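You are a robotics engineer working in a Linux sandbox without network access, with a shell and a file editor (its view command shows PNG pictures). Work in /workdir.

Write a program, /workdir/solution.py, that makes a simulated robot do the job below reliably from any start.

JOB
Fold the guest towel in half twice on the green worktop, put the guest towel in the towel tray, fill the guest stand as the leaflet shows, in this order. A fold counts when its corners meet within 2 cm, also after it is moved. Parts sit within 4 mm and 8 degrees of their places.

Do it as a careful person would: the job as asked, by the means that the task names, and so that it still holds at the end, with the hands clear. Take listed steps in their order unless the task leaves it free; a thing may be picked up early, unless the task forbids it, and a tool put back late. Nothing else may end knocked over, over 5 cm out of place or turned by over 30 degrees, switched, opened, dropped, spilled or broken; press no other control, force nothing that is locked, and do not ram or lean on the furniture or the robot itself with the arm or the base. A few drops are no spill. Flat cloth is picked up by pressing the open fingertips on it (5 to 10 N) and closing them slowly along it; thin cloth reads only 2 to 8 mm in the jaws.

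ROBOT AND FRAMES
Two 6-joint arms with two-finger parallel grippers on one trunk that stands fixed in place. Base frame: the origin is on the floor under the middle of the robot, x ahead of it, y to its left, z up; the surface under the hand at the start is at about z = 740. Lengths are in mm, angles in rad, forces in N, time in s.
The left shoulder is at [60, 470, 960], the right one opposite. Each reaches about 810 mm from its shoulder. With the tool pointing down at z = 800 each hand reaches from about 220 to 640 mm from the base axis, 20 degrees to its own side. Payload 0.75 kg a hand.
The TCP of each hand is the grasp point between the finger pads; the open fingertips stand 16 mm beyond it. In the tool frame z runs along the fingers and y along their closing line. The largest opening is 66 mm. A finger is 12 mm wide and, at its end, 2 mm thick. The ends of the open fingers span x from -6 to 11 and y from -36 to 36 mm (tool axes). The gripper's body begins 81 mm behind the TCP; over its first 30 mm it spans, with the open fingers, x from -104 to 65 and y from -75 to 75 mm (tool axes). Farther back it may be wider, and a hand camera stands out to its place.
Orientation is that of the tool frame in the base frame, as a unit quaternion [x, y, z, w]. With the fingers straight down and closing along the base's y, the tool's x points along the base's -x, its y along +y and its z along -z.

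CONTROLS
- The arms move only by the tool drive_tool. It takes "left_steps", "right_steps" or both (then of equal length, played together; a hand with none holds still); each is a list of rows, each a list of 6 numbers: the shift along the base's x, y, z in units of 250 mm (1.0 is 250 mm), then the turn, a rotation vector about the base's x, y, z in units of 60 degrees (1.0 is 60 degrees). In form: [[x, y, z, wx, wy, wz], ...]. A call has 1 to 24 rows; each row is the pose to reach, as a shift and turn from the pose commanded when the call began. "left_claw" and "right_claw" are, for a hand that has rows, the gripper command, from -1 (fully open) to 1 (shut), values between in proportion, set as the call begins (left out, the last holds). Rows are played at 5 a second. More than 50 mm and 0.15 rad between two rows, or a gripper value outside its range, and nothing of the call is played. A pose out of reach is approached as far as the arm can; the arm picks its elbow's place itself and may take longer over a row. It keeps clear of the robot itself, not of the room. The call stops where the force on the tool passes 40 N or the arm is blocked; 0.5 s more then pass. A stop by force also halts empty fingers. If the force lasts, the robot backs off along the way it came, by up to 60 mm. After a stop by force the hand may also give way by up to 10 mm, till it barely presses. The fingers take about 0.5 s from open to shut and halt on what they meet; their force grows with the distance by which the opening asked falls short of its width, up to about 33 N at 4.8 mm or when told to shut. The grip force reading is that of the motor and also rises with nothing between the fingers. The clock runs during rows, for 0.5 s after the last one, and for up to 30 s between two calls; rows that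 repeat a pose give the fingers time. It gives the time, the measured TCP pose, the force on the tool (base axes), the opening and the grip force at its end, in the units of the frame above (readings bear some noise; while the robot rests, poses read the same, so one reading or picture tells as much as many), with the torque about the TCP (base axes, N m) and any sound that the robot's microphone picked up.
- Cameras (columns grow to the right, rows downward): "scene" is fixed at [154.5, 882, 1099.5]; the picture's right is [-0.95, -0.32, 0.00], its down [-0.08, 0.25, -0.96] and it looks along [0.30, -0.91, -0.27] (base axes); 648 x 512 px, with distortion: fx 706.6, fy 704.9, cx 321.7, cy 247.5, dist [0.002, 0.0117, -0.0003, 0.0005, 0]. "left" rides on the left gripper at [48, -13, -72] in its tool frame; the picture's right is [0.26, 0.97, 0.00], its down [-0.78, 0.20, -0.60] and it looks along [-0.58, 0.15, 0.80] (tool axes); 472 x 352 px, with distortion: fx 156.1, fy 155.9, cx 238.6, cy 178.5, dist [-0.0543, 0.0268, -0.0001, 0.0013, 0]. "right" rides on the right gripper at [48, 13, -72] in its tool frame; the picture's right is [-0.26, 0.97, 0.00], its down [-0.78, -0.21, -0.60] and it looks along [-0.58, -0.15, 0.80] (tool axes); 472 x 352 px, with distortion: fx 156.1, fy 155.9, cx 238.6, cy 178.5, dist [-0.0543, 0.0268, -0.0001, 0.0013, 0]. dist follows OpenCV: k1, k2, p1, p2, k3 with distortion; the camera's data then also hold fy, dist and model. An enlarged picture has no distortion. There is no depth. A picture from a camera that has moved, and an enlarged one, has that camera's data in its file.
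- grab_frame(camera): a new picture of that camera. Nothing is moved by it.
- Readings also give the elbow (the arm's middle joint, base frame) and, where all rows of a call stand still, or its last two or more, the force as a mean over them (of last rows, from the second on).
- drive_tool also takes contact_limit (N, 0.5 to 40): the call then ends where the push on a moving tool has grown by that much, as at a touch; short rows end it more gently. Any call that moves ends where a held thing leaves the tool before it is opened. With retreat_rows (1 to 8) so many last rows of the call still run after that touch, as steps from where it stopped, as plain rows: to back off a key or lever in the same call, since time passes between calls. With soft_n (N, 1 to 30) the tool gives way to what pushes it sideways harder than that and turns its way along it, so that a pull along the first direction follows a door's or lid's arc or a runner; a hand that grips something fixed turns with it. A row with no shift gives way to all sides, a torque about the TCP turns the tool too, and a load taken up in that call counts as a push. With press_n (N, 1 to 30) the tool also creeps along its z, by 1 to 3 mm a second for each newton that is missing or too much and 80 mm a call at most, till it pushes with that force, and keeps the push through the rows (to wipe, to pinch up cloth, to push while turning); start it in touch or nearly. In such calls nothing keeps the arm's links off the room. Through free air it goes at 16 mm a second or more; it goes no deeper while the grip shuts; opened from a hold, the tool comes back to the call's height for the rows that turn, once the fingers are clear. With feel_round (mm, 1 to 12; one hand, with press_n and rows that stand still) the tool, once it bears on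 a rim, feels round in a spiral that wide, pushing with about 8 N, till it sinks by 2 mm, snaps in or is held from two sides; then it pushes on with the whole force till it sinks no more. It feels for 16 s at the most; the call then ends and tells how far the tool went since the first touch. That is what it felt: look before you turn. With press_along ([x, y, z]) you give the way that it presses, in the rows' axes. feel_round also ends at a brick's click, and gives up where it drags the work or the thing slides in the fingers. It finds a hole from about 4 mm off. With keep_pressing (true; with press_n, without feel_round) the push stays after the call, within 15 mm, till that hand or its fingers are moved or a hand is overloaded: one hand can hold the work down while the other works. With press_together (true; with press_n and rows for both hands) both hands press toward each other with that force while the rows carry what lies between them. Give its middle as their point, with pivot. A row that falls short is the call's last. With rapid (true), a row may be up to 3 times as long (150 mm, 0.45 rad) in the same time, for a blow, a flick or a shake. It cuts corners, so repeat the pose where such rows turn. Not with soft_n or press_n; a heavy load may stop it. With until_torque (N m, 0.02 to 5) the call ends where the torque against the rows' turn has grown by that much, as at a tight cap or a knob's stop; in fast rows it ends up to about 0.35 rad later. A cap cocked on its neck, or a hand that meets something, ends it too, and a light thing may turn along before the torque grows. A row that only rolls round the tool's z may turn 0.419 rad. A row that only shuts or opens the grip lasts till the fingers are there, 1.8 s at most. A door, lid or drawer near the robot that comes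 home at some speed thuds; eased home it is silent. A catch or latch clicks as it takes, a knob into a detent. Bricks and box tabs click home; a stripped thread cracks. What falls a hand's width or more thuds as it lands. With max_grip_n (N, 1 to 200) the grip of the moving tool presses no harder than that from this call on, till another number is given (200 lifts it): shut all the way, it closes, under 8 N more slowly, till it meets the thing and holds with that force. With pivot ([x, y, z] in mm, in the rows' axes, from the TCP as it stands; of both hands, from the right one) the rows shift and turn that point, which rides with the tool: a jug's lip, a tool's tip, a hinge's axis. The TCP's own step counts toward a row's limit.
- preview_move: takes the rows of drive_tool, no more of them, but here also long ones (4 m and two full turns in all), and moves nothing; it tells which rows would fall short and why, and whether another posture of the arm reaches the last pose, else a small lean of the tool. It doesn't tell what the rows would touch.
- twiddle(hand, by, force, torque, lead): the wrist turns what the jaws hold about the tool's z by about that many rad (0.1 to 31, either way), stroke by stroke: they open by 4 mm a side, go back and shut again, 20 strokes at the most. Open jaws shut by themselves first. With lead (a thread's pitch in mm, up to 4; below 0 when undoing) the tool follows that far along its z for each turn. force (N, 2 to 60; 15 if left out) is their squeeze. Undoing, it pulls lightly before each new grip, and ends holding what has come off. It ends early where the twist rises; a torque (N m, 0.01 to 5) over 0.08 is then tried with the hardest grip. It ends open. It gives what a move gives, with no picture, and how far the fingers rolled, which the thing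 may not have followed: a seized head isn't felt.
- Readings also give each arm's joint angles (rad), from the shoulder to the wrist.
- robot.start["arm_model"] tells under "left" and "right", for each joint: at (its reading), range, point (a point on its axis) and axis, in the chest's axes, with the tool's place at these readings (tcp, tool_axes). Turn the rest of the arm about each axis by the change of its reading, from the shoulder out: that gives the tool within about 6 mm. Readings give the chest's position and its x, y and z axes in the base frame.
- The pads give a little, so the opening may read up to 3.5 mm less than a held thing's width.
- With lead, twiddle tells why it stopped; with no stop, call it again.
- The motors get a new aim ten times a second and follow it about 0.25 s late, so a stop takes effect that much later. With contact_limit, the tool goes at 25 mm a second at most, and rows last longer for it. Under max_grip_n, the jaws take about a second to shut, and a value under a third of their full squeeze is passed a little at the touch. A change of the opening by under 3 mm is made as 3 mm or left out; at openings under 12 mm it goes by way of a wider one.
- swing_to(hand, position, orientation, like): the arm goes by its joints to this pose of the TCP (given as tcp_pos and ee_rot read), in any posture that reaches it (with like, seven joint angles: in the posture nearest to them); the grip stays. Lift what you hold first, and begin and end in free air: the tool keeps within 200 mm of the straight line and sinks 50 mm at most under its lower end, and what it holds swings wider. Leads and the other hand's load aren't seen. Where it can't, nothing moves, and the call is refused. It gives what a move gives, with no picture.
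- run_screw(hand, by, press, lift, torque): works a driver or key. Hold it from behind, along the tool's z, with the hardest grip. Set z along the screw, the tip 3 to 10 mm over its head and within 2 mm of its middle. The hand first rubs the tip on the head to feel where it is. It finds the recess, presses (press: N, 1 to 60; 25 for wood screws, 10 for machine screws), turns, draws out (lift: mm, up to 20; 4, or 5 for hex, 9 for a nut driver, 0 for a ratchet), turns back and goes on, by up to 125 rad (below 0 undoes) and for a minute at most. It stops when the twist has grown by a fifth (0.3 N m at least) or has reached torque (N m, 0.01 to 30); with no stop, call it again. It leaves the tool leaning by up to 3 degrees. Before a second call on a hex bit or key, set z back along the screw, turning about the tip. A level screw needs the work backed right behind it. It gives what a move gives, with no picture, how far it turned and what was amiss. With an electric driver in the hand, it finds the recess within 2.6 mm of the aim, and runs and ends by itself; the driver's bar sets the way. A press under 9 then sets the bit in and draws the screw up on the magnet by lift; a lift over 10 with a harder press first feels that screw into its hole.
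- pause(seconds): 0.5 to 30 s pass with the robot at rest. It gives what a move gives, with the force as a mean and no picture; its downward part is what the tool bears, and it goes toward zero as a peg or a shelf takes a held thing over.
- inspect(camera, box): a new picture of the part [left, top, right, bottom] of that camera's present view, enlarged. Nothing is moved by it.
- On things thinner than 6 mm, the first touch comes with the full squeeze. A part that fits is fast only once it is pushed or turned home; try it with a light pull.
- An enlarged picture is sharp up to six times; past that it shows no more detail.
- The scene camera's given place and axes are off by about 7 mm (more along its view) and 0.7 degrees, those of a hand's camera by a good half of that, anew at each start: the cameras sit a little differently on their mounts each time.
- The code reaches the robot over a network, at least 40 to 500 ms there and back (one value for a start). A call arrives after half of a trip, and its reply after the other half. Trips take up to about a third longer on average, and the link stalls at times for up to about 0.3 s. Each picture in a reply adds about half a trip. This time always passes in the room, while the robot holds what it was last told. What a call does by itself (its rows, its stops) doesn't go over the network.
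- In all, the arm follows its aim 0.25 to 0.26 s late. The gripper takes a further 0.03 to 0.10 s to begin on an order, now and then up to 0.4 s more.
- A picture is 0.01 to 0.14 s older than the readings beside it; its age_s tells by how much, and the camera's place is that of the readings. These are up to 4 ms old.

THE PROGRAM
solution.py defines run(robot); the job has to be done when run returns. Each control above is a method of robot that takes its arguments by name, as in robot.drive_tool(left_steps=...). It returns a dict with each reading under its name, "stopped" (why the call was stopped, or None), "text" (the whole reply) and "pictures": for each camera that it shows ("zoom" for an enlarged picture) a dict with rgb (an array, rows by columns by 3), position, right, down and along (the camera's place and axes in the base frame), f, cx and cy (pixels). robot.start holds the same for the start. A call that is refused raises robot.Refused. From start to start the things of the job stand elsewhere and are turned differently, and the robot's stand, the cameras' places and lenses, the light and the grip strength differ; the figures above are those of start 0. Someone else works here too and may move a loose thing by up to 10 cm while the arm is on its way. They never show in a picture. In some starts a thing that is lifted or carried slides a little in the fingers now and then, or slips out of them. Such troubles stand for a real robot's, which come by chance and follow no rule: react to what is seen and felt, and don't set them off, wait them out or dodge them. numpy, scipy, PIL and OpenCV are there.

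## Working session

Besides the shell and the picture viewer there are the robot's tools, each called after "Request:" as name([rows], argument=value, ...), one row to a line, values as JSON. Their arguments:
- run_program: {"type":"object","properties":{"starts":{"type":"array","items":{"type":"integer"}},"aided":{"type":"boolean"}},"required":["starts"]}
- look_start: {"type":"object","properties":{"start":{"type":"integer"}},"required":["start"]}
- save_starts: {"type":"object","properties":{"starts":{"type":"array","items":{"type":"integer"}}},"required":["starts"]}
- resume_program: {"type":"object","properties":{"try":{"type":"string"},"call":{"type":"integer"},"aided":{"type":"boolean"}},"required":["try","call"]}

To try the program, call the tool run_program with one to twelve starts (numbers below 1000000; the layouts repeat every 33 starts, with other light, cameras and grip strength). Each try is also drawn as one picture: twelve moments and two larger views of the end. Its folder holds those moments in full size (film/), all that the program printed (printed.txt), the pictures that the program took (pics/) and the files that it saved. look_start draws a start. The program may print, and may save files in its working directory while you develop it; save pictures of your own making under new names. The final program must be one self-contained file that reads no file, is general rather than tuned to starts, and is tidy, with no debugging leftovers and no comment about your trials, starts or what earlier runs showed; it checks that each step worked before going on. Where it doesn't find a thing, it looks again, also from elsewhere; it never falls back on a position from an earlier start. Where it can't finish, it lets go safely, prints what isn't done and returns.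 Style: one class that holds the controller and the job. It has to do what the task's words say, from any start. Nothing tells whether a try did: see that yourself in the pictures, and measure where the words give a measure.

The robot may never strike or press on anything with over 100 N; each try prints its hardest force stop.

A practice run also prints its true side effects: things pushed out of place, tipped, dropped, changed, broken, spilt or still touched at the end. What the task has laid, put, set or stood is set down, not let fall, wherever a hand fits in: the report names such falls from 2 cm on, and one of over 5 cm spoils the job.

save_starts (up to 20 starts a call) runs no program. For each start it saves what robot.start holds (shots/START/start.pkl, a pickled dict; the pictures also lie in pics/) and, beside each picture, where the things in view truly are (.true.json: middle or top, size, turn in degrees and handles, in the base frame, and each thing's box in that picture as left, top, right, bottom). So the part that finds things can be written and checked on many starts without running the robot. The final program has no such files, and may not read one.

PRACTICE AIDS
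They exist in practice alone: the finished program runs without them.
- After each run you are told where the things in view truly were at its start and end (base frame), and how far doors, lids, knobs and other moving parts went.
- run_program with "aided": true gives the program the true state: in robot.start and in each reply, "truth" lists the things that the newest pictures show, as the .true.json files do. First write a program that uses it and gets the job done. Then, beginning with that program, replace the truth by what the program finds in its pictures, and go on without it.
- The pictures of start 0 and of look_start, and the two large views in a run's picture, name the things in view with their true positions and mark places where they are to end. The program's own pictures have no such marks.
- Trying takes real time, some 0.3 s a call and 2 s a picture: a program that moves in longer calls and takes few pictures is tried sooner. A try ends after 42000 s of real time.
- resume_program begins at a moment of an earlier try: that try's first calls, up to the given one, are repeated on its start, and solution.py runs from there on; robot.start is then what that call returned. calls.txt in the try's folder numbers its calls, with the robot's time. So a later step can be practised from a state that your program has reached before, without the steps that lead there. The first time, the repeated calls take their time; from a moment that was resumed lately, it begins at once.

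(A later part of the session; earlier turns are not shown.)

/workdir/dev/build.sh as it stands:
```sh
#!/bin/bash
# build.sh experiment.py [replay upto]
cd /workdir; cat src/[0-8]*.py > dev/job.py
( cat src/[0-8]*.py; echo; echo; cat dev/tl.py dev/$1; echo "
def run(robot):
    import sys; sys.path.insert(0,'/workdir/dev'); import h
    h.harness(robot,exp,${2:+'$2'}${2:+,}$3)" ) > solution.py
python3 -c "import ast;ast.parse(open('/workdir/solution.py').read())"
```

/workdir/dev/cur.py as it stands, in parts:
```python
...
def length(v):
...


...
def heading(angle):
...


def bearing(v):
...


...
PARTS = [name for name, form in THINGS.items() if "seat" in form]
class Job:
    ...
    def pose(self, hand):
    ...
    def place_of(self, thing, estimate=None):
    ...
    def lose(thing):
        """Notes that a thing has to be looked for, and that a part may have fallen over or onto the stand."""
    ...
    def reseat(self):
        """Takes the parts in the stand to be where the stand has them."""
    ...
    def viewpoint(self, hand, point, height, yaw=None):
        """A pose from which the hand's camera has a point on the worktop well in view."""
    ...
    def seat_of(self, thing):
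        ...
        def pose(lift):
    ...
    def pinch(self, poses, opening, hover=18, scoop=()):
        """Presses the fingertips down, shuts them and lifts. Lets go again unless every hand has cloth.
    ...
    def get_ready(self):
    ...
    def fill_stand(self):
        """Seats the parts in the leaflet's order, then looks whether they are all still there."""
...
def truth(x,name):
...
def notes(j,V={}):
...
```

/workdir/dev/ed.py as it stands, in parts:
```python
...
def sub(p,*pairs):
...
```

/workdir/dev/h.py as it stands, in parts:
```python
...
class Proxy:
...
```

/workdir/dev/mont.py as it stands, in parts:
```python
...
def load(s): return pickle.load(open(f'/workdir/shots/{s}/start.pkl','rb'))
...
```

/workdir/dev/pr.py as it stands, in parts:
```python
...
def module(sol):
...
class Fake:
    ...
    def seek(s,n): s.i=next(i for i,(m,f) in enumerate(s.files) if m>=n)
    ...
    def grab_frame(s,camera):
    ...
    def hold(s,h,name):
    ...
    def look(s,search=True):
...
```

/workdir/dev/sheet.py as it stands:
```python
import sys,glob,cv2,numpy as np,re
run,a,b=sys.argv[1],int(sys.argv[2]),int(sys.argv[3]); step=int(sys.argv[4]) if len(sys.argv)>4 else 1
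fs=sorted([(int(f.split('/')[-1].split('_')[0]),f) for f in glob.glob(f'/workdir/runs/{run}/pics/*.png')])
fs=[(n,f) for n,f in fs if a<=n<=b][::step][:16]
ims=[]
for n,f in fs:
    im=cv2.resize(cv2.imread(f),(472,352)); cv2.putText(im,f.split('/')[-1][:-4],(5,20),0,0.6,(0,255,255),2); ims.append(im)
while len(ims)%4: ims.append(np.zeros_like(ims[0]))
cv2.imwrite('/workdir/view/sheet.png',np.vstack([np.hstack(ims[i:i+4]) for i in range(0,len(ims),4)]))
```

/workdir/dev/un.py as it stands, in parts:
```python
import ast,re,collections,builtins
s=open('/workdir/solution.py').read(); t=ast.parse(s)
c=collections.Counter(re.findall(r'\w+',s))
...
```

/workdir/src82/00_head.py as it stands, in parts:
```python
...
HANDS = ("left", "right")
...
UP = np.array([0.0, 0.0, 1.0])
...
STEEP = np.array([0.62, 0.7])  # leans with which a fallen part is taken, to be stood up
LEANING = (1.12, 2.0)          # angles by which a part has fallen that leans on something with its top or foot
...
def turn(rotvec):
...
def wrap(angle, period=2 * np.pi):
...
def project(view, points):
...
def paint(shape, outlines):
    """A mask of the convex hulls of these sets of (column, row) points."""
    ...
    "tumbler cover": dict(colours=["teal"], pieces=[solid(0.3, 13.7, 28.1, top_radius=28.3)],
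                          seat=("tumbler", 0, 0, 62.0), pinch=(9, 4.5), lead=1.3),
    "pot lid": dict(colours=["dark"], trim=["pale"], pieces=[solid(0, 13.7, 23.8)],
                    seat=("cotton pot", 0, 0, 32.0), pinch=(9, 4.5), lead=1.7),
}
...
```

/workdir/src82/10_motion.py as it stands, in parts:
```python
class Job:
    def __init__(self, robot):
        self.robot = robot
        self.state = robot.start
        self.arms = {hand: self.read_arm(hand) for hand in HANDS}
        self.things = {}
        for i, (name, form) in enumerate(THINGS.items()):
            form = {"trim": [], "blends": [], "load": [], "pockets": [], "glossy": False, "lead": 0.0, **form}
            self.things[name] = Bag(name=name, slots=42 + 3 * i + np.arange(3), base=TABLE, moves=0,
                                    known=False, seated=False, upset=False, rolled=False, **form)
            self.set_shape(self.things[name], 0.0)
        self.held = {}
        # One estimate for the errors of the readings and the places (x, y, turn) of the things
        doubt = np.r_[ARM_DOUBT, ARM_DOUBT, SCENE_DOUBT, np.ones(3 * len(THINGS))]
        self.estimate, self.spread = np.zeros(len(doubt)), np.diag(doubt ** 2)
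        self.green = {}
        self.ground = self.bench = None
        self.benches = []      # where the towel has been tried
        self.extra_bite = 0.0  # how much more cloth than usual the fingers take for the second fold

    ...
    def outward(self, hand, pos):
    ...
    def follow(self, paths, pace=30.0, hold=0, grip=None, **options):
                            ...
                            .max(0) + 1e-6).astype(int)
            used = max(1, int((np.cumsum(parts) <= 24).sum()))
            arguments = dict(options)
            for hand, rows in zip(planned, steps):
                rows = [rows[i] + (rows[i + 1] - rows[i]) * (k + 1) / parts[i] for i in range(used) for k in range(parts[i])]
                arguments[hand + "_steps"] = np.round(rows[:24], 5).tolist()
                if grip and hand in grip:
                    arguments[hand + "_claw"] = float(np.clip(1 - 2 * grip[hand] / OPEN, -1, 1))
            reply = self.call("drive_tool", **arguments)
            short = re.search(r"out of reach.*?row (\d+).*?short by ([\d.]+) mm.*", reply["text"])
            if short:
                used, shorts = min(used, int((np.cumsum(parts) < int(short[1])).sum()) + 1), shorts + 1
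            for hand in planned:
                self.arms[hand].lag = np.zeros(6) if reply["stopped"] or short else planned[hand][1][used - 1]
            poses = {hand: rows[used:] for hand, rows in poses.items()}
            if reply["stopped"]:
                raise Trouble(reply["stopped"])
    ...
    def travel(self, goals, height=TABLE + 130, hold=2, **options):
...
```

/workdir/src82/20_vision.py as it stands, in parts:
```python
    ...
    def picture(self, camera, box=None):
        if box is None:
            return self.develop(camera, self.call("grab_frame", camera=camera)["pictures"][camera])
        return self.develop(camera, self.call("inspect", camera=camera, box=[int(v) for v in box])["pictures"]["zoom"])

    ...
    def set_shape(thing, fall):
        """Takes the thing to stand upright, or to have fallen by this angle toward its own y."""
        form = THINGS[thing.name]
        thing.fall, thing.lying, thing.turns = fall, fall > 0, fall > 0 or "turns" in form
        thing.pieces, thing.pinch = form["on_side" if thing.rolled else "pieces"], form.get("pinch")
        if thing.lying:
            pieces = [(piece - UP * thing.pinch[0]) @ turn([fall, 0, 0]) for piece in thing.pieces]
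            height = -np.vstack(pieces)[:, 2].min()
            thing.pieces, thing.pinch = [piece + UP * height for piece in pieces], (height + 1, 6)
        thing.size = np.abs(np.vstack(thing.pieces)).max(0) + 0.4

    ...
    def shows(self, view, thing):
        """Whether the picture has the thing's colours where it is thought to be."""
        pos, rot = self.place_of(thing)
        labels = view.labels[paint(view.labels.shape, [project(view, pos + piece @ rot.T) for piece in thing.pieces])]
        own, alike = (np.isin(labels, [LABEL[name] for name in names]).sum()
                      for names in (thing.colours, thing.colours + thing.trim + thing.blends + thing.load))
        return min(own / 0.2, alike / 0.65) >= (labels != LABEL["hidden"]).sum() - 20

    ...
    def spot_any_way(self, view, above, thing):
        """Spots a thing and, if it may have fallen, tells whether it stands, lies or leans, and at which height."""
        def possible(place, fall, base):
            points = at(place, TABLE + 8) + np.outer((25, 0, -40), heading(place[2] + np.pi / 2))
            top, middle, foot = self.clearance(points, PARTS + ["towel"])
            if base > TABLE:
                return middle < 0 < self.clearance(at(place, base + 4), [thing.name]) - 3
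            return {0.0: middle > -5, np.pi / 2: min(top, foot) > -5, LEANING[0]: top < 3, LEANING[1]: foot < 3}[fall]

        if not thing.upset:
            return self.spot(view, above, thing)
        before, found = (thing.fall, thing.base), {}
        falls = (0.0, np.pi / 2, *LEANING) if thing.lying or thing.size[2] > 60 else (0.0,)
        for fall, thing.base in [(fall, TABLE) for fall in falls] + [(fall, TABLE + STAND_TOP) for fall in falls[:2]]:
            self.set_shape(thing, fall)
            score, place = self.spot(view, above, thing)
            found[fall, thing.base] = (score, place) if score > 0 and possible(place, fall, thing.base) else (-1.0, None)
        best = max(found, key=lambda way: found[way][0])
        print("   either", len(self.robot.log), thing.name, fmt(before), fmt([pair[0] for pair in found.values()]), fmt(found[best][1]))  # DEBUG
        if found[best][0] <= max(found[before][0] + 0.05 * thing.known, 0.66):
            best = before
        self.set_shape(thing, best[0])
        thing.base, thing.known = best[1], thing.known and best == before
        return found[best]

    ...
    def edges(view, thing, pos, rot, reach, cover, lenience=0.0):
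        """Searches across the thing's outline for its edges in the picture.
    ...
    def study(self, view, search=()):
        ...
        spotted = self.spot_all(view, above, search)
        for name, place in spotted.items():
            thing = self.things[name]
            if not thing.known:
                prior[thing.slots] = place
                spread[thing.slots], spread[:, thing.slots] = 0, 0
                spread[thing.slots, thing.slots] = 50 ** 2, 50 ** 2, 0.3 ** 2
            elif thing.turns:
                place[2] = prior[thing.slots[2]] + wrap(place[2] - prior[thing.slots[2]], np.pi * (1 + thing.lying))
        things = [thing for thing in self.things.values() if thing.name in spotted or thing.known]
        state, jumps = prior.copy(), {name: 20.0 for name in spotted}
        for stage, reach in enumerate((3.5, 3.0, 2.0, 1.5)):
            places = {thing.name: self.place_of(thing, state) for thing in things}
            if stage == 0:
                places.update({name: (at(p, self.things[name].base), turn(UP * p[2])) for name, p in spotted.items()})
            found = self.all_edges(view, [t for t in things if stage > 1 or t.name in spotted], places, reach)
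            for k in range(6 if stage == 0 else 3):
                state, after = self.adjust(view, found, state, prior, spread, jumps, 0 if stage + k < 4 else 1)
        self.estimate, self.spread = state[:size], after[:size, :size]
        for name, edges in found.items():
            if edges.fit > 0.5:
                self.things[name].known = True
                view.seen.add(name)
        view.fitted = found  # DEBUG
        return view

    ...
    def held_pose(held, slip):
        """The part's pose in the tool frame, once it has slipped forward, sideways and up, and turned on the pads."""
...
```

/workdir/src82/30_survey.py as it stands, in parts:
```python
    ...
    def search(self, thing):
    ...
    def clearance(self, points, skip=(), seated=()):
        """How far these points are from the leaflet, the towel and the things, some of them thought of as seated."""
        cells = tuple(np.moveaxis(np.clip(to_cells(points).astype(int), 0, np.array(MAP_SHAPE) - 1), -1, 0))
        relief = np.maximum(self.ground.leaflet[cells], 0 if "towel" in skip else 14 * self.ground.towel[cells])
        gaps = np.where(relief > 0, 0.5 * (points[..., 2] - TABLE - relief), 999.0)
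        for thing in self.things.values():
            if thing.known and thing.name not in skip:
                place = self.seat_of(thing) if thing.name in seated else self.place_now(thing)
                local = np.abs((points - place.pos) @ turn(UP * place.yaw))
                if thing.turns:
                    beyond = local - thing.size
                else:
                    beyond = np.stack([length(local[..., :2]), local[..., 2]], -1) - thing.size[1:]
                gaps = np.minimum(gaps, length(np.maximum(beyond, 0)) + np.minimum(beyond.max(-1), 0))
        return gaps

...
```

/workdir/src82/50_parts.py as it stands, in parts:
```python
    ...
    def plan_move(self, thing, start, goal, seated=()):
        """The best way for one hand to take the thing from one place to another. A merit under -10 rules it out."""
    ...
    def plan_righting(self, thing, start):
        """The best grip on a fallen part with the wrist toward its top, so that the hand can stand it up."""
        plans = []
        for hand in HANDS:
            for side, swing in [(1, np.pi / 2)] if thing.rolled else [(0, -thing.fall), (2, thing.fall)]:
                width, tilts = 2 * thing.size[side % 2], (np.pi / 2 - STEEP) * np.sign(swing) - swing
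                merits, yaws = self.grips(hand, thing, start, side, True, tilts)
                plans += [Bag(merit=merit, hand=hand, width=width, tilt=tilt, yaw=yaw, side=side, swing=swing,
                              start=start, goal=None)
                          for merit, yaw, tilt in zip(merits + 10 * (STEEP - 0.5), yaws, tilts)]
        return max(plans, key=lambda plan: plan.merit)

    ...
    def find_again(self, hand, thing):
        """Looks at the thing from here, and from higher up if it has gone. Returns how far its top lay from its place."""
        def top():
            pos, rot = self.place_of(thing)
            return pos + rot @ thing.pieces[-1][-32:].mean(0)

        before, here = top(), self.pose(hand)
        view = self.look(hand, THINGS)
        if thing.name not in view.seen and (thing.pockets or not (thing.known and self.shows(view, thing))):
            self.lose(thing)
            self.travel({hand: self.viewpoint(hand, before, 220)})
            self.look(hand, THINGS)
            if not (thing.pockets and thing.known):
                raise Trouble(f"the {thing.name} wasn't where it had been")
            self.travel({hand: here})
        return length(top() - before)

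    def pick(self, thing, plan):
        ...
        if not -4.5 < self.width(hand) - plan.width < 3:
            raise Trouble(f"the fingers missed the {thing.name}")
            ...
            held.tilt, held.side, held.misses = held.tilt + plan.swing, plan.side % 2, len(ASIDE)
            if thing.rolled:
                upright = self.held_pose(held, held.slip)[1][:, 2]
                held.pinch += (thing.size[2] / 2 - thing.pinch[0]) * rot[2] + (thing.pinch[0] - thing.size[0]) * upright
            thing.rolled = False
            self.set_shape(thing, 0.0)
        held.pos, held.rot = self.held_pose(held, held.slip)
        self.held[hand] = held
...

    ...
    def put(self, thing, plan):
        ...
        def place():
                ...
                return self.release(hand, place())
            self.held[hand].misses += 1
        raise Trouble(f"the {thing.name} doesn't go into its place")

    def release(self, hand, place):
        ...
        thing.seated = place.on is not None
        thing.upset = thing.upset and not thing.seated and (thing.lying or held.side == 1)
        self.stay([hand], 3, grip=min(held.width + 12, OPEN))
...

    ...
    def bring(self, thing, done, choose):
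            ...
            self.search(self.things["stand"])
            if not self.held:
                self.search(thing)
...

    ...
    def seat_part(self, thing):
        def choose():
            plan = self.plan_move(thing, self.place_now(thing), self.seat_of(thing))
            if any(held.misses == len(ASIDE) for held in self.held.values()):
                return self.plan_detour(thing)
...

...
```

View /workdir/view/a.png

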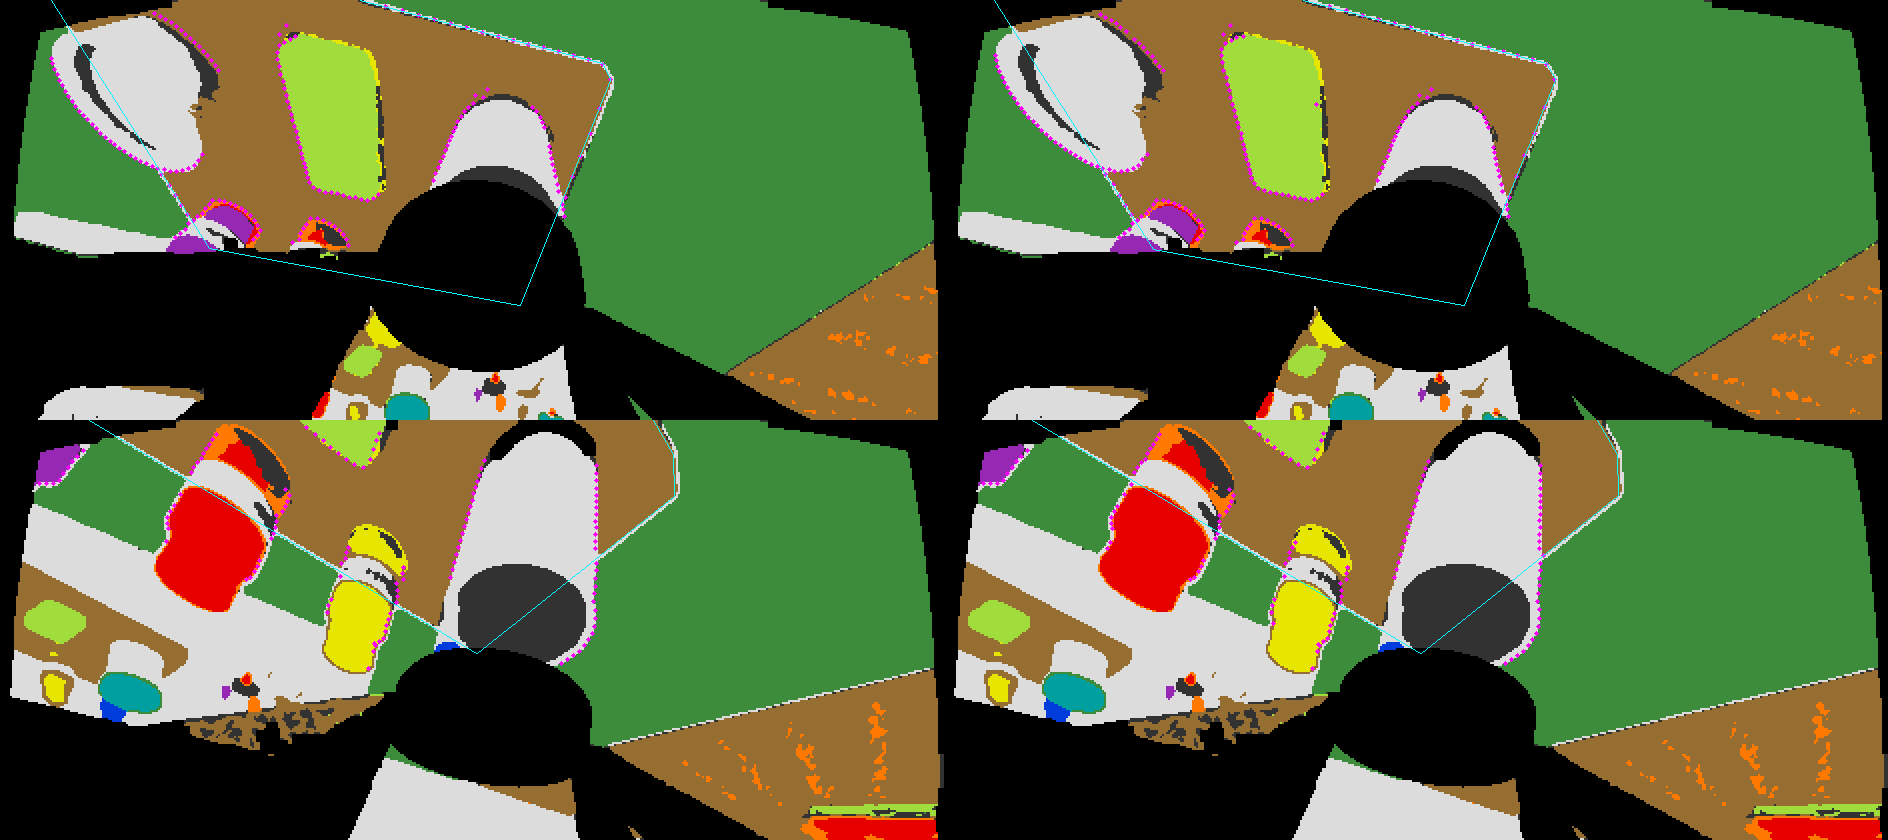

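```bash
cd /workdir/dev; cat > pr2.py <<'EOF'
from pr import *
S=module('/workdir/dev/cur.py')
x=Fake(S,'082_start361'); j=x.j; j.get_ready()
for n in S.PARTS[:7]: j.things[n].seated=True
for n in S.PARTS[7:]: j.things[n].known=False
x.seek(488); sp=j.spot
def spot(v,a,t):
    r=sp(v,a,t)
    if t.name=='stand':
        print('   score',r)
        if x.n==499: r=(r[0]+.1,r[1])
    return r
j.spot=spot
while x.files[x.i][0]<499: x.look()
x.hold('left','tumbler cover'); v=x.look(); print(v.seen)
j.lose(j.things['stand'])
for _ in range(2): x.look()
EOF
python3 pr2.py | cut -c1-260; cat ed.py; grep -n 'shows\|\.lose(\|search(' ../src/*.py | cut -c1-170
```

```text
   score (np.float32(0.6139997), array([545.29, 331.71,  -1.66]))
488 spot [545.29 331.71  -1.66] est [542.83 333.61  -1.65] True {'stad': '63/1.00/0.94', 'rede': '26/0.63/0.49', 'pure': '28/0.61/0.57', 'soap': '34/0.55/0.47', 'tumr': '73/0.85/0.50', 'cott': '51/0.82/0.76'}
   score (np.float32(0.56000876), array([543.13, 333.85,  -1.66]))
490 spot [543.13 333.85  -1.66] est [543.46 333.86  -1.65] True {'stad': '61/0.98/0.97', 'rede': '22/0.65/0.53', 'pure': '13/0.43/0.43', 'soap': '26/0.90/0.86', 'tumr': '66/0.96/0.93', 'cott': '32/0.97/0.82'}
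   score (np.float32(0.45007163), array([543.38, 333.7 ,  -1.66]))
492 spot None est [544.07 333.84  -1.65] True {'stad': '45/1.00/0.98', 'rede': '22/0.52/0.52', 'pure': '17/0.57/0.53', 'soap': '11/0.79/0.79', 'cott': '21/0.58/0.53', 'tumr': '89/1.00/0.98'}
   score (np.float32(0.40105233), array([545.53, 332.99,  -1.66]))
499 spot [545.53 332.99  -1.66] est [544.15 333.65  -1.65] True {'stad': '26/0.96/0.93', 'rede': '13/0.93/0.86', 'pure': '21/0.91/0.74', 'soap': '39/0.53/0.53', 'tumr': '38/0.81/0.72', 'cott': '50/0.61/0.52'}
{'tumbler', 'purple miniature', 'soap', 'cotton pot', 'stand', 'red miniature'}
   score (np.float32(0.47368073), array([649.4 , 717.25,  -0.1 ]))
501 spot None est [544.12 333.65  -1.65] False {'soap': '14/0.82/0.76', 'tumr': '26/0.84/0.84', 'cott': '30/0.81/0.49'}
   score (np.float32(0.5304071), array([707.23, 125.52,  -0.3 ]))
503 spot None est [544.15 333.64  -1.65] False {'yele': '9/0.43/0.38', 'rede': '12/0.57/0.52', 'pure': '9/0.47/0.42', 'soap': '17/1.00/1.00', 'cott': '11/0.92/0.92', 'potd': '25/1.00/1.00'}
import os
os.chdir('/workdir/src')
def sub(p,*pairs):
    s=open(p).read()
    for a,b in pairs:
        assert a in s,(p,a[:60]); s=s.replace(a,b)
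    open(p,'w').write(s)
def cut(p,a,b,new):
    s=open(p).read(); i=s.index(a); k=s.index(b,i) if b else len(s); open(p,'w').write(s[:i]+new+s[k:])
../src/00_head.py:200:# and how far up the fingers) and its lead (how far to aim beyond a seat of which only the near rim shows).
../src/10_motion.py:170:            short = re.search(r"out of reach.*?row (\d+).*?short by ([\d.]+) mm.*", reply["text"])
../src/20_vision.py:143:    def shows(self, view, thing):
../src/30_survey.py:45:    def search(self, thing):
../src/50_parts.py:128:        if thing.name not in view.seen and (thing.pockets or not (thing.known and self.shows(view, thing))):
../src/50_parts.py:129:            self.lose(thing)
../src/50_parts.py:258:        there = thing.name in view.seen or thing.seat[0] == "stand" and self.shows(view, thing)
../src/50_parts.py:266:        if not self.shows(view, thing):
../src/50_parts.py:267:            self.lose(thing)
../src/50_parts.py:273:                self.lose(self.held.pop(hand).thing)
../src/50_parts.py:284:            self.search(self.things["stand"])
../src/50_parts.py:286:                self.search(thing)
../src/50_parts.py:316:        self.search(thing)
../src/70_job.py:10:        self.search(self.things["tray"])
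../src/70_job.py:30:            doubtful = [thing for thing in doubtful if thing.name not in view.seen and not self.shows(view, thing)]
```

```bash
cd /workdir/dev; cat > pr3.py <<'EOF'
from pr import *
S=module('/workdir/dev/cur.py')
x=Fake(S,'082_start361'); j=x.j; j.get_ready()
for n in S.PARTS[:7]: j.things[n].seated=True
x.seek(488)
while x.files[x.i][0]<499: x.look()
x.hold('left','tumbler cover')
keep=copy.deepcopy((j.estimate,j.spread)); rng=np.random.default_rng(0)
for k in range(10):
    j.estimate,j.spread=copy.deepcopy(keep); j.estimate[j.things['stand'].slots]+=rng.normal(size=3)*[1.5,1.5,.015]; j.spread*=0.3; x.seek(499); v=j.look('left',S.THINGS)
    print({k[:3]+k[-1]:'%d/%.2f/%.2f'%(len(e.points),e.share,e.fit) for k,e in v.fitted.items()})
j.estimate,j.spread=keep
x.seek(501); x.look(); p,r=j.pose('left'); yaw=S.bearing(r[:,1])-np.pi/2; tilt=np.arccos(-r[2,2])
print(p,yaw,tilt,p+S.heading(yaw)*(290*np.tan(tilt+.25)-48), j.viewpoint('left',j.place_of(j.things['stand'])[0],220)[0])
EOF
python3 pr3.py | cut -c1-220 | tail -12
```

```text
{'rede': '14/0.93/0.87', 'pure': '20/0.87/0.74', 'soap': '33/0.44/0.40', 'tumr': '29/0.62/0.40', 'cott': '49/0.70/0.60'}
{'rede': '14/0.93/0.87', 'pure': '22/0.92/0.83', 'soap': '33/0.44/0.40', 'tumr': '37/0.79/0.66', 'cott': '48/0.69/0.59'}
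{'stad': '23/0.82/0.82', 'rede': '13/0.93/0.86', 'pure': '18/0.78/0.70', 'soap': '40/0.54/0.54', 'cott': '49/0.67/0.58'}
{'rede': '13/0.93/0.64', 'pure': '13/0.54/0.50', 'tumr': '21/0.42/0.40', 'cott': '38/0.58/0.50'}
{'rede': '12/0.80/0.80', 'tumr': '24/0.48/0.38'}
{'rede': '13/0.93/0.79', 'pure': '15/0.62/0.46', 'soap': '34/0.45/0.43', 'tumr': '27/0.56/0.40', 'cott': '37/0.56/0.45'}
{'stad': '19/0.70/0.70', 'rede': '13/0.93/0.86', 'pure': '19/0.83/0.74', 'soap': '40/0.53/0.49', 'cott': '50/0.69/0.62'}
{'stad': '26/0.96/0.93', 'rede': '13/0.93/0.86', 'pure': '19/0.83/0.78', 'soap': '40/0.54/0.54', 'tumr': '40/0.85/0.77', 'cott': '47/0.59/0.56'}
{'stad': '26/0.93/0.89', 'rede': '14/1.00/0.93', 'pure': '22/0.92/0.83', 'soap': '43/0.58/0.55', 'tumr': '35/0.76/0.72', 'cott': '51/0.72/0.61'}
{'rede': '13/0.93/0.79', 'pure': '13/0.54/0.50', 'tumr': '20/0.41/0.41', 'cott': '37/0.56/0.52'}
501 spot None est [543.92 333.7   -1.65] True {'stad': '43/1.02/1.00', 'soap': '15/0.88/0.76', 'tumr': '25/0.81/0.81', 'cott': '26/0.76/0.32'}
[514.15 342.65 957.35] -0.2681452219685543 0.016958320048108644 [544.34 334.36 957.35] [512.87 342.44 960.  ]
```

```bash
cd /workdir/dev; python3 - <<'EOF'
from ed import *
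sub('20_vision.py',
('''        state, jumps = prior.copy(), {name: 20.0 for name in spotted}
''','''        first = [thing for thing in things if thing.name in spotted
                 or thing.name in search and (thing.pockets or thing.seated) and length(self.place_of(thing)[0] - view.pos) < 230]
        state, jumps = prior.copy(), {name: 20.0 for name in spotted}
'''),
('[t for t in things if stage > 1 or t.name in spotted]','things if stage > 1 else first'),
('''        for name, edges in found.items():
            if edges.fit > 0.5:
                self.things[name].known = True
                view.seen.add(name)
''','''        view.seen = {name for name, edges in found.items() if edges.fit > 0.5}
        if sum(self.things[name].seated for name in view.seen) > 1:
            view.seen.add("stand")
        for name in view.seen:
            self.things[name].known = True
'''))
EOF
(cat ../src/[0-8]*.py; cat tl.py) > new.py
cat > pr4.py <<'EOF'
from pr import *
import io,contextlib
for sol in sys.argv[1:]:
  S=module(f'/workdir/dev/{sol}.py')
  for run,last,pic in(('082_start361',488,499),('082_start357',485,496)):
    x=Fake(S,run); j=x.j; j.get_ready()
    for n in S.PARTS[:7]: j.things[n].seated=True
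    x.seek(last)
    with contextlib.redirect_stdout(io.StringIO()):
        while x.files[x.i][0]<pic: x.look()
        x.hold('left','tumbler cover'); keep=copy.deepcopy((j.estimate,j.spread)); x.look()
    def rel(): p,r=j.pose('left'); return (j.seat_of(j.things['tumbler cover']).pos-p)@r
    r0=rel()
    for sd in(1.5,3):
        rng=np.random.default_rng(0); out=[]
        for k in range(12):
            j.estimate,j.spread=copy.deepcopy(keep); j.estimate[j.things['stand'].slots]+=rng.normal(size=3)*[sd,sd,.01*sd]; j.spread*=0.3; x.seek(pic); v=j.look('left',S.THINGS)
            out.append('%s%s%.1f'%('S' if 'stand' in v.seen else '-','F' if 'stand' in v.fitted else '-',S.length(rel()-r0)))
        print(sol,run,r0,sd,' '.join(out))
EOF
python3 pr4.py cur new
```

```text
cur 082_start361 [15.91  3.44 53.96] 1.5 -F0.8 --1.2 SF2.2 --1.6 --2.3 --0.9 SF2.5 SF0.9 SF0.6 --1.4 --1.4 SF0.8
cur 082_start361 [15.91  3.44 53.96] 3 --1.3 SF1.5 --5.8 --4.2 --5.3 --2.0 SF3.8 SF1.2 SF0.7 --3.6 --2.7 SF1.0
cur 082_start357 [32.58  3.45 51.99] 1.5 --0.3 --0.3 --1.1 --1.3 --0.7 --0.3 --2.5 --0.8 --0.7 --1.7 --0.5 --0.3
cur 082_start357 [32.58  3.45 51.99] 3 --1.7 --1.2 --1.8 --4.1 --6.1 --1.1 --3.8 --1.6 --1.1 --1.0 --2.1 --0.6
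new 082_start361 [15.95  2.65 54.01] 1.5 SF1.2 SF1.2 SF1.0 S-1.0 S-1.6 SF1.0 SF0.9 SF0.5 SF0.6 S-0.9 SF1.3 SF0.9
new 082_start361 [15.95  2.65 54.01] 3 SF1.5 SF1.3 SF1.1 S-1.4 --5.3 SF1.6 SF1.3 SF0.6 SF0.9 S-1.2 S-1.4 SF0.9
new 082_start357 [32.75  3.43 51.97] 1.5 S-0.2 S-0.1 S-1.1 S-0.3 S-0.6 S-0.4 S-0.5 S-0.7 S-0.4 S-0.4 S-0.3 S-0.4
new 082_start357 [32.75  3.43 51.97] 3 S-1.5 S-0.9 S-1.8 S-1.2 S-1.7 S-0.4 S-1.0 S-1.6 S-1.3 S-0.8 S-0.7 S-0.5
```

```bash
cd /workdir/dev; python3 - <<'EOF'
from ed import *
sub('20_vision.py',
('''        first = [thing for thing in things if thing.name in spotted
                 or thing.name in search and (thing.pockets or thing.seated) and length(self.place_of(thing)[0] - view.pos) < 230]
''','''        sought = [thing for thing in things if thing.name in spotted or thing.name in search
                  and (thing.pockets or thing.seated) and length(self.place_of(thing)[0] - view.pos) < 230]
'''),
('things if stage > 1 else first','things if stage > 1 else sought'),
('''        """Whether the picture has the thing's colours where it is thought to be."""
        pos, rot = self.place_of(thing)
        labels = view.labels[paint(view.labels.shape, [project(view, pos + piece @ rot.T) for piece in thing.pieces])]
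''','''        """Whether the picture has the thing's colours where it is thought to be, as far as no loose part hides it."""
        def outlines(shown):
            pos, rot = self.place_of(shown)
            return [project(view, pos + piece @ rot.T) for piece in shown.pieces]

        def depth(shown):
            return (self.place_of(shown)[0] + UP * shown.size[2] - view.pos) @ view.rot[2]

        cover = [outline for other in map(self.things.get, PARTS) if other.known and not other.seated
                 and 20 < depth(other) < depth(thing) for outline in outlines(other)]
        labels = view.labels[paint(view.labels.shape, outlines(thing)) & ~paint(view.labels.shape, cover)]
'''),
('''        thing.pieces, thing.pinch = form["on_side" if thing.rolled else "pieces"], form.get("pinch")
        if thing.lying:
            pieces = [(piece - UP * thing.pinch[0]) @ turn([fall, 0, 0]) for piece in thing.pieces]
''','''        thing.pieces, thing.pinch = form["on_side" if thing.rolled and not thing.lid else "pieces"], form.get("pinch")
        if thing.lying:
            waist = thing.pieces[0][:, 2].mean() if thing.lid else thing.pinch[0]
            pieces = [(piece - UP * waist) @ turn([fall, 0, 0]) for piece in thing.pieces]
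'''),
('''        falls = (0.0, np.pi / 2, *LEANING) if thing.lying or thing.size[2] > 60 else (0.0,)
''','''        falls = (0.0, np.pi / 2, *LEANING)[:2 if thing.lid else 4] if thing.lying or thing.size[2] > 60 else (0.0,)
'''),
('''                place[2] = prior[thing.slots[2]] + wrap(place[2] - prior[thing.slots[2]], np.pi * (1 + thing.lying))
''','''                period = 2 * np.pi if thing.lying and not thing.lid else np.pi
                place[2] = prior[thing.slots[2]] + wrap(place[2] - prior[thing.slots[2]], period)
'''))
sub('10_motion.py',('"glossy": False, "lead": 0.0,','"glossy": False, "lid": False, "lead": 0.0,'))
sub('00_head.py',('pinch=(9, 4.5), lead=1.3)','pinch=(9, 4.5), lead=1.3, lid=True)'),('pinch=(9, 4.5), lead=1.7)','pinch=(9, 4.5), lead=1.7, lid=True)'))
sub('30_survey.py',('if thing.known and thing.name not in skip:','if (thing.known or thing.pockets) and thing.name not in skip:'))
sub('50_parts.py',
('''        """The best grip on a fallen part with the wrist toward its top, so that the hand can stand it up."""
        plans = []
        for hand in HANDS:
            for side, swing in [(1, np.pi / 2)] if thing.rolled else [(0, -thing.fall), (2, thing.fall)]:
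                width, tilts = 2 * thing.size[side % 2], (np.pi / 2 - STEEP) * np.sign(swing) - swing
''','''        """The best grip on a fallen part with which the hand can stand it up. A lid is turned over by way of its edge."""
        plans, steep, ways = [], STEEP, [(1, np.pi / 2)] if thing.rolled else [(0, -thing.fall), (2, thing.fall)]
        if thing.lid:
            steep, ways = np.array([np.pi / 4]), [(0, -np.pi / 2) if thing.rolled else (2, np.pi / 2)]
        for hand in HANDS:
            for side, swing in ways:
                width, tilts = 2 * thing.size[side % 2], (np.pi / 2 - steep) * np.sign(swing) - swing
'''),
('zip(merits + 10 * (STEEP - 0.5), yaws, tilts)','zip(merits + 10 * (steep - 0.5), yaws, tilts)'),
('''            self.travel({hand: self.viewpoint(hand, before, 220)})
''','''            past_load = heading(self.outward(hand, before)) * 70 * (hand in self.held)
            self.travel({hand: self.viewpoint(hand, before + past_load, 220)})
'''),
('''            if thing.rolled:
                upright = self.held_pose(held, held.slip)[1][:, 2]
                held.pinch += (thing.size[2] / 2 - thing.pinch[0]) * rot[2] + (thing.pinch[0] - thing.size[0]) * upright
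            thing.rolled = False
            self.set_shape(thing, 0.0)
''','''            rolled, thing.rolled, to_middle = thing.rolled, False, (thing.size[2] / 2 - thing.pinch[0]) * rot[2]
            self.set_shape(thing, np.pi / 2 if rolled and thing.lid else 0.0)
            if rolled or thing.lid:
                held.pinch += to_middle + (thing.pinch[0] - thing.size[2] / 2) * self.held_pose(held, held.slip)[1][:, 2]
'''),
('''            self.held[hand].misses += 1
        raise''','''            self.held[hand].misses += 1
        thing.rolled = thing.lid and thing.upset  # a lid that has fallen and doesn't fit lies upside down
        raise'''),
('(thing.lying or held.side == 1)','(thing.lying or thing.lid or held.side == 1)'),
('''            self.search(self.things["stand"])
            if not self.held:''','''            if not self.held:'''),
('''        def choose():
            plan = self.plan_move(''','''        def choose():
            self.search(self.things["stand"])
            plan = self.plan_move('''),
)
EOF
grep -n 'bring(\|things\["stand"\]' ../src/*.py | cut -c1-170; awk '$1>=470 && $1<=520' ../runs/082_start357/calls.txt | tr '\n' ';' | sed 's/drive_tool/d/g;s/grab_frame/G/g'; python3 - <<'EOF'
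import glob
fs=sorted((int(f.split('/')[-1].split('_')[0]),f) for f in glob.glob('/workdir/runs/082_start357/pics/*.png'))[3:]
cs=[l.split()[0] for l in open('/workdir/runs/082_start357/calls.txt') if 'grab' in l or 'inspect' in l]
print([(c,n) for c,(n,f) in zip(cs,fs) if 480<n<560])
EOF
```

```text
../src/20_vision.py:169:        if thing.upset and length(guess[:2] - self.place_of(self.things["stand"])[0][:2]) < 150:
../src/30_survey.py:41:        if not self.things["stand"].known:
../src/30_survey.py:63:        stand = self.place_of(self.things["stand"])[0]
../src/50_parts.py:212:        if seating and self.find_again(hand, self.things["stand"]) > 12:
../src/50_parts.py:284:    def bring(self, thing, done, choose):
../src/50_parts.py:324:                self.bring(other, lambda: gap(other) > 130, lambda: plan(other))
../src/50_parts.py:328:            self.search(self.things["stand"])
../src/50_parts.py:340:            self.bring(thing, lambda: thing.seated, choose)
../src/60_towel.py:49:            self.bring(thing, lambda: parked(thing), lambda: self.plan_parking(thing))
../src/70_job.py:22:        stand = self.place_of(self.things["stand"])[0]
../src/70_job.py:41:            self.bring(held.thing, lambda: True, lambda: self.plan_detour(held.thing))
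470 771.6 s G;471 775.5 s d;472 775.6 s G;473 778.5 s d;474 778.8 s G;475 779.7 s G;476 782.9 s d;477 783.0 s G;478 786.8 s d;479 787.0 s G;480 789.8 s d;481 789.9 s G;482 790.7 s G;483 794.0 s d;484 794.2 s G;485 798.4 s d;486 800.2 s d;487 802.5 s d;488 802.7 s G;489 803.5 s G;490 806.6 s d;491 809.1 s d;492 809.3 s G;493 811.5 s d;494 811.7 s G;495 813.0 s d;496 814.3 s d;497 815.3 s d;498 817.4 s d;499 820.0 s d;500 820.2 s G;501 822.0 s d;502 822.1 s G;503 823.7 s d;504 823.8 s G;505 825.1 s d;506 826.2 s d;507 827.2 s d;508 828.3 s d;509 829.8 s d;510 831.0 s d;511 831.3 s G;512 831.7 s G;513 833.0 s d;514 834.2 s d;515 835.3 s d;516 836.4 s d;517 838.0 s d;518 839.3 s d;519 839.4 s G;520 840.9 s d;[('436', 485), ('438', 488), ('440', 490), ('446', 496), ('448', 498), ('450', 500), ('451', 501), ('453', 503), ('454', 504), ('456', 506), ('458', 508), ('460', 510), ('461', 511), ('463', 514), ('465', 516), ('467', 518), ('468', 519), ('470', 521), ('472', 523), ('474', 525), ('475', 526), ('477', 528), ('479', 530), ('481', 532), ('482', 533), ('484', 535), ('488', 540), ('489', 541), ('492', 544), ('494', 546), ('500', 552), ('502', 554), ('504', 556)]
```

```bash
cd /workdir/dev; cat > r4.py <<'EOF'
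def exp(x):
    import pickle
    s0=pickle.load(open('/workdir/shots/357/start.pkl','rb'))
    x.start={**s0,**x.pause(seconds=0.5),'pictures':s0['pictures'],'arm_model':s0['arm_model']}
    j=Job(x); x.job=j; notes(j,dict(pics=0))
    j.get_ready(); print('stand',j.estimate[j.things['stand'].slots])
    for n in PARTS[:7]: j.things[n].seated=True
    j.reseat(); j.lose(j.things['tumbler cover']); rl=j.release
    def release(h,p):
        n=j.held[h].thing.name
        try: rl(h,p)
        finally: T=truth(x,n); print('   true',len(x.log),T.get('centre'),T.get('tilt',0))
    j.release=release
    j.fill_stand(); x.grab_frame(camera='left')
EOF
./build.sh r4.py
```

```text
(no output)
```

Request:
resume_program(try="082_start357", call=489, aided=true)

```text
start 357: the program ran to its end; ended at 840 s after 28 calls; force stops 0; side effects: none; picture: runs/084_start357/film.png
truly, at the start (base frame, mm): guest towel middle [418.0, -149.0, 764.0], its own corners [[341.0, -111.0, 743.0], [392.0, -206.0, 743.0], [522.0, -256.0, 743.0], [354.0, -103.0, 791.0]], 23% lying open; green worktop top [578.0, -87.0, 740.0], turned -96.0 degrees; cotton pot middle [620.0, 466.0, 761.0], turned -72.0 degrees; guest tumbler middle [345.0, 269.0, 776.0], turned -156.0 degrees; wrapped guest soap middle [559.0, 4.0, 754.0], turned -57.0 degrees; blue miniature middle [352.0, 169.0, 777.0], turned -125.0 degrees; yellow miniature middle [459.0, 312.0, 777.0], turned 4.0 degrees; red miniature middle [436.0, 197.0, 777.0], turned -157.0 degrees; purple miniature middle [382.0, 356.0, 777.0], turned -27.0 degrees; pot lid middle [518.0, 115.0, 747.0], turned 161.0 degrees; tumbler cover middle [619.0, 89.0, 747.0], turned 135.0 degrees; guest stand middle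 [553.0, 262.0, 751.0], turned -96.0 degrees
truly, at the end (base frame, mm): guest towel middle [475.0, -448.0, 756.0], its own corners [[366.0, -473.0, 747.0], [366.0, -473.0, 766.0], [361.0, -477.0, 759.0], [364.0, -489.0, 755.0]], 26% lying open; green worktop top [578.0, -87.0, 740.0], turned -96.0 degrees; towel tray top [472.0, -442.0, 744.0], turned -108.0 degrees; cotton pot middle [523.0, 192.0, 769.0], turned -103.0 degrees; guest tumbler middle [537.0, 333.0, 784.0], turned -137.0 degrees; wrapped guest soap middle [530.0, 261.0, 762.0], turned -96.0 degrees; blue miniature middle [603.0, 336.0, 785.0], turned -127.0 degrees; yellow miniature middle [598.0, 285.0, 785.0], turned 122.0 degrees; red miniature middle [593.0, 232.0, 785.0], turned -54.0 degrees; purple miniature middle [588.0, 181.0, 785.0], turned 79.0 degrees; pot lid middle [314.0, 395.0, 747.0], turned -177.0 degrees; tumbler cover middle [416.0, 296.0, 747.0], turned -22.0 degrees; guest stand middle [556.0, 262.0, 751.0], turned -95.0 degrees
```

```bash
cd /workdir; cut -c1-170 runs/083*/out.txt | grep -v either | head -90
```

```text
cut: 'runs/083*/out.txt': No such file or directory
```

```bash
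cd /workdir; cut -c1-170 runs/084*/out.txt | tail -30; python3 dev/sheet.py 084_start357 6 40
```

```text
Traceback (most recent call last):
  File "/workdir/dev/h.py", line 52, in harness
    try: fn(x)
         ~~^^^
  File "solution.py", line 2220, in exp
    j.get_ready(); print('stand',j.estimate[j.things['stand'].slots])
    ~~~~~~~~~~~^^
  File "solution.py", line 2105, in get_ready
    self.survey()
    ~~~~~~~~~~~^^
  File "solution.py", line 1002, in survey
    raise Trouble("the stand isn't to be seen")
RuntimeError: the stand isn't to be seen
[28 t839 r64] endTraceback (most recent call last):
  File "/workdir/dev/sheet.py", line 9, in <module>
    cv2.imwrite('/workdir/view/sheet.png',np.vstack([np.hstack(ims[i:i+4]) for i in range(0,len(ims),4)]))
                                          ~~~~~~~~~^^^^^^^^^^^^^^^^^^^^^^^^^^^^^^^^^^^^^^^^^^^^^^^^^^^^^^
    return _nx.concatenate(arrs, 0, dtype=dtype, casting=casting)
           ~~~~~~~~~~~~~~~^^^^^^^^^^^^^^^^^^^^^^^^^^^^^^^^^^^^^^^
ValueError: need at least one array to concatenate
```

```bash
cd /workdir/dev; sed -i "s/    j.get_ready(); print/    j.estimate[j.things['stand'].slots]=500,310,-1.5\n    j.get_ready(); print/" r4.py; ./build.sh r4.py
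```

```text
(no output)
```

Request:
resume_program(try="082_start357", call=489, aided=true)

```text
start 357: the program ran to its end; ended at 840 s after 28 calls; force stops 0; side effects: none; picture: runs/085_start357/film.png
truly, at the start (base frame, mm): guest towel middle [418.0, -149.0, 764.0], its own corners [[341.0, -111.0, 743.0], [392.0, -206.0, 743.0], [522.0, -256.0, 743.0], [354.0, -103.0, 791.0]], 23% lying open; green worktop top [578.0, -87.0, 740.0], turned -96.0 degrees; cotton pot middle [620.0, 466.0, 761.0], turned -72.0 degrees; guest tumbler middle [345.0, 269.0, 776.0], turned -156.0 degrees; wrapped guest soap middle [559.0, 4.0, 754.0], turned -57.0 degrees; blue miniature middle [352.0, 169.0, 777.0], turned -125.0 degrees; yellow miniature middle [459.0, 312.0, 777.0], turned 4.0 degrees; red miniature middle [436.0, 197.0, 777.0], turned -157.0 degrees; purple miniature middle [382.0, 356.0, 777.0], turned -27.0 degrees; pot lid middle [518.0, 115.0, 747.0], turned 161.0 degrees; tumbler cover middle [619.0, 89.0, 747.0], turned 135.0 degrees; guest stand middle [553.0, 262.0, 751.0], turned -96.0 degrees
truly, at the end (base frame, mm): guest towel middle [475.0, -448.0, 756.0], its own corners [[366.0, -473.0, 747.0], [366.0, -473.0, 766.0], [361.0, -477.0, 759.0], [364.0, -489.0, 755.0]], 26% lying open; green worktop top [578.0, -87.0, 740.0], turned -96.0 degrees; towel tray top [472.0, -442.0, 744.0], turned -108.0 degrees; cotton pot middle [523.0, 192.0, 769.0], turned -103.0 degrees; guest tumbler middle [537.0, 333.0, 784.0], turned -137.0 degrees; wrapped guest soap middle [530.0, 261.0, 762.0], turned -96.0 degrees; blue miniature middle [603.0, 336.0, 785.0], turned -127.0 degrees; yellow miniature middle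 [598.0, 285.0, 785.0], turned 122.0 degrees; red miniature middle [593.0, 232.0, 785.0], turned -54.0 degrees; purple miniature middle [588.0, 181.0, 785.0], turned 79.0 degrees; pot lid middle [314.0, 395.0, 747.0], turned -177.0 degrees; tumbler cover middle [416.0, 296.0, 747.0], turned -22.0 degrees; guest stand middle [556.0, 262.0, 751.0], turned -95.0 degrees
```

```bash
cd /workdir; cut -c1-170 $(ls -d runs/* | tail -1)/out.txt | grep -v either | head -90
```

```text
Traceback (most recent call last):
  File "/workdir/dev/h.py", line 52, in harness
    try: fn(x)
         ~~^^^
  File "solution.py", line 2221, in exp
    j.get_ready(); print('stand',j.estimate[j.things['stand'].slots])
    ~~~~~~~~~~~^^
  File "solution.py", line 2105, in get_ready
    self.survey()
    ~~~~~~~~~~~^^
  File "solution.py", line 1002, in survey
    raise Trouble("the stand isn't to be seen")
RuntimeError: the stand isn't to be seen
[28 t840 r54] end
```

```bash
cd /workdir/dev; cat > pr5.py <<'EOF'
import sys,h,io,contextlib,numpy as np
from pr import module
S=module('/workdir/solution.py'); x=h.Proxy(None,'85'); sp=S.Job.spot
def spot(j,v,a,t):
    r=sp(j,v,a,t)
    if t.name=='stand': print(len(x.log),v.camera,v.pos.round(),r)
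    return r
S.Job.spot=spot
try: S.exp(x)
except BaseException as e: print(repr(e))
EOF
python3 pr5.py; ls ../runs/085*/pics | head -3;  python3 sheet.py 085_start357 0 9000 1; python3 - <<'EOF'
import glob,cv2,numpy as np
fs=sorted((int(f.split('/')[-1].split('_')[0]),f) for f in glob.glob('/workdir/runs/085_start357/pics/*left.png'))[-7:-1]
ims=[cv2.imread(f) for n,f in fs]; cv2.imwrite('/workdir/view/a.png',np.vstack([np.hstack(ims[:3]),np.hstack(ims[3:])]))
EOF
```

```text
8 scene [ -21.  738. 1996.] (np.float32(0.64417106), array([553.36, 249.92,  -1.66]))
9 left [ 237.  415. 1076.] (np.float32(0.5319915), array([744.38, 645.64,  -0.1 ]))
10 right [ 235. -413. 1069.] (-1.0, None)
12 left [ 343.  336. 1020.] (np.float32(0.6377965), array([560.53, 262.84,  -1.62]))
13 right [ 306. -123. 1035.] (np.float32(0.45446387), array([782.31, 145.32,  -1.54]))
15 left [ 282.  121. 1028.] (np.float32(0.6268554), array([552.33, 264.97,  -1.7 ]))
16 right [ 366. -367. 1028.] (np.float32(0.39082018), array([782.99, -15.92,  -1.58]))
18 left [ 272.  208. 1049.] (np.float32(0.6911866), array([551.51, 264.01,  -1.66]))
19 right [ 270. -160. 1043.] (np.float32(0.516606), array([781.91,  -7.87,  -1.54]))
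21 left [ 260.  492. 1026.] (-1.0, None)
22 right [ 441. -179.  971.] (np.float32(0.4567206), array([766.17, 194.65,  -1.54]))
24 left [431. 180. 967.] (np.float32(0.47732845), array([550.37, 267.62,  -1.66]))
25 right [ 258. -469. 1047.] (-1.0, None)
27 left [420. 447. 992.] (np.float32(0.5779044), array([549.59, 266.88,  -1.66]))
28 right [232. -35. 988.] (np.float32(0.47124037), array([772.73, -13.6 ,  -1.58]))
RuntimeError("the stand isn't to be seen")
543_right.json
543_right.png
545_zoom.json
```

View /workdir/view/a.png

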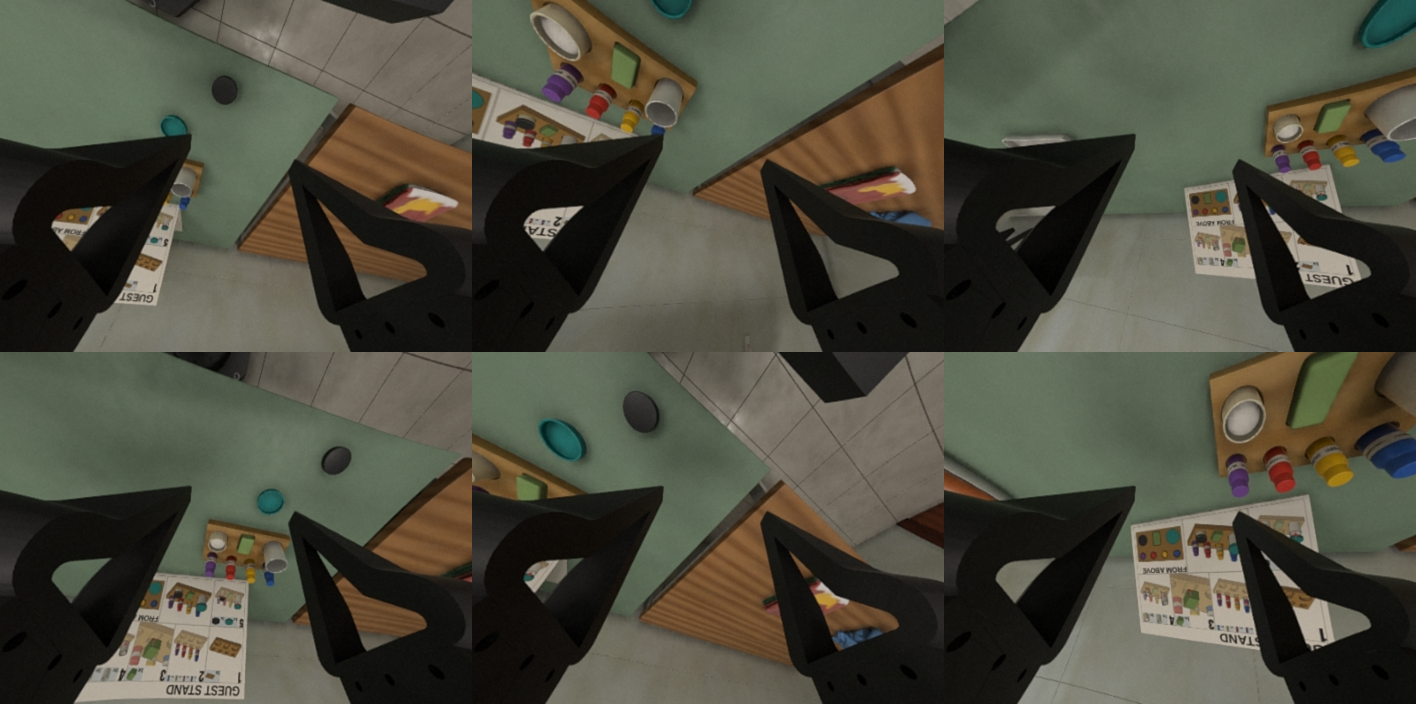

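```bash
cd /workdir/dev; python3 - <<'EOF'
s=open('r4.py').read(); l="    for n in PARTS[:7]: j.things[n].seated=True\n"
s=s.replace(l,'').replace("    j.get_ready()",l+"    j.get_ready()"); open('r4.py','w').write(s)
EOF
./build.sh r4.py
```

```text
(no output)
```

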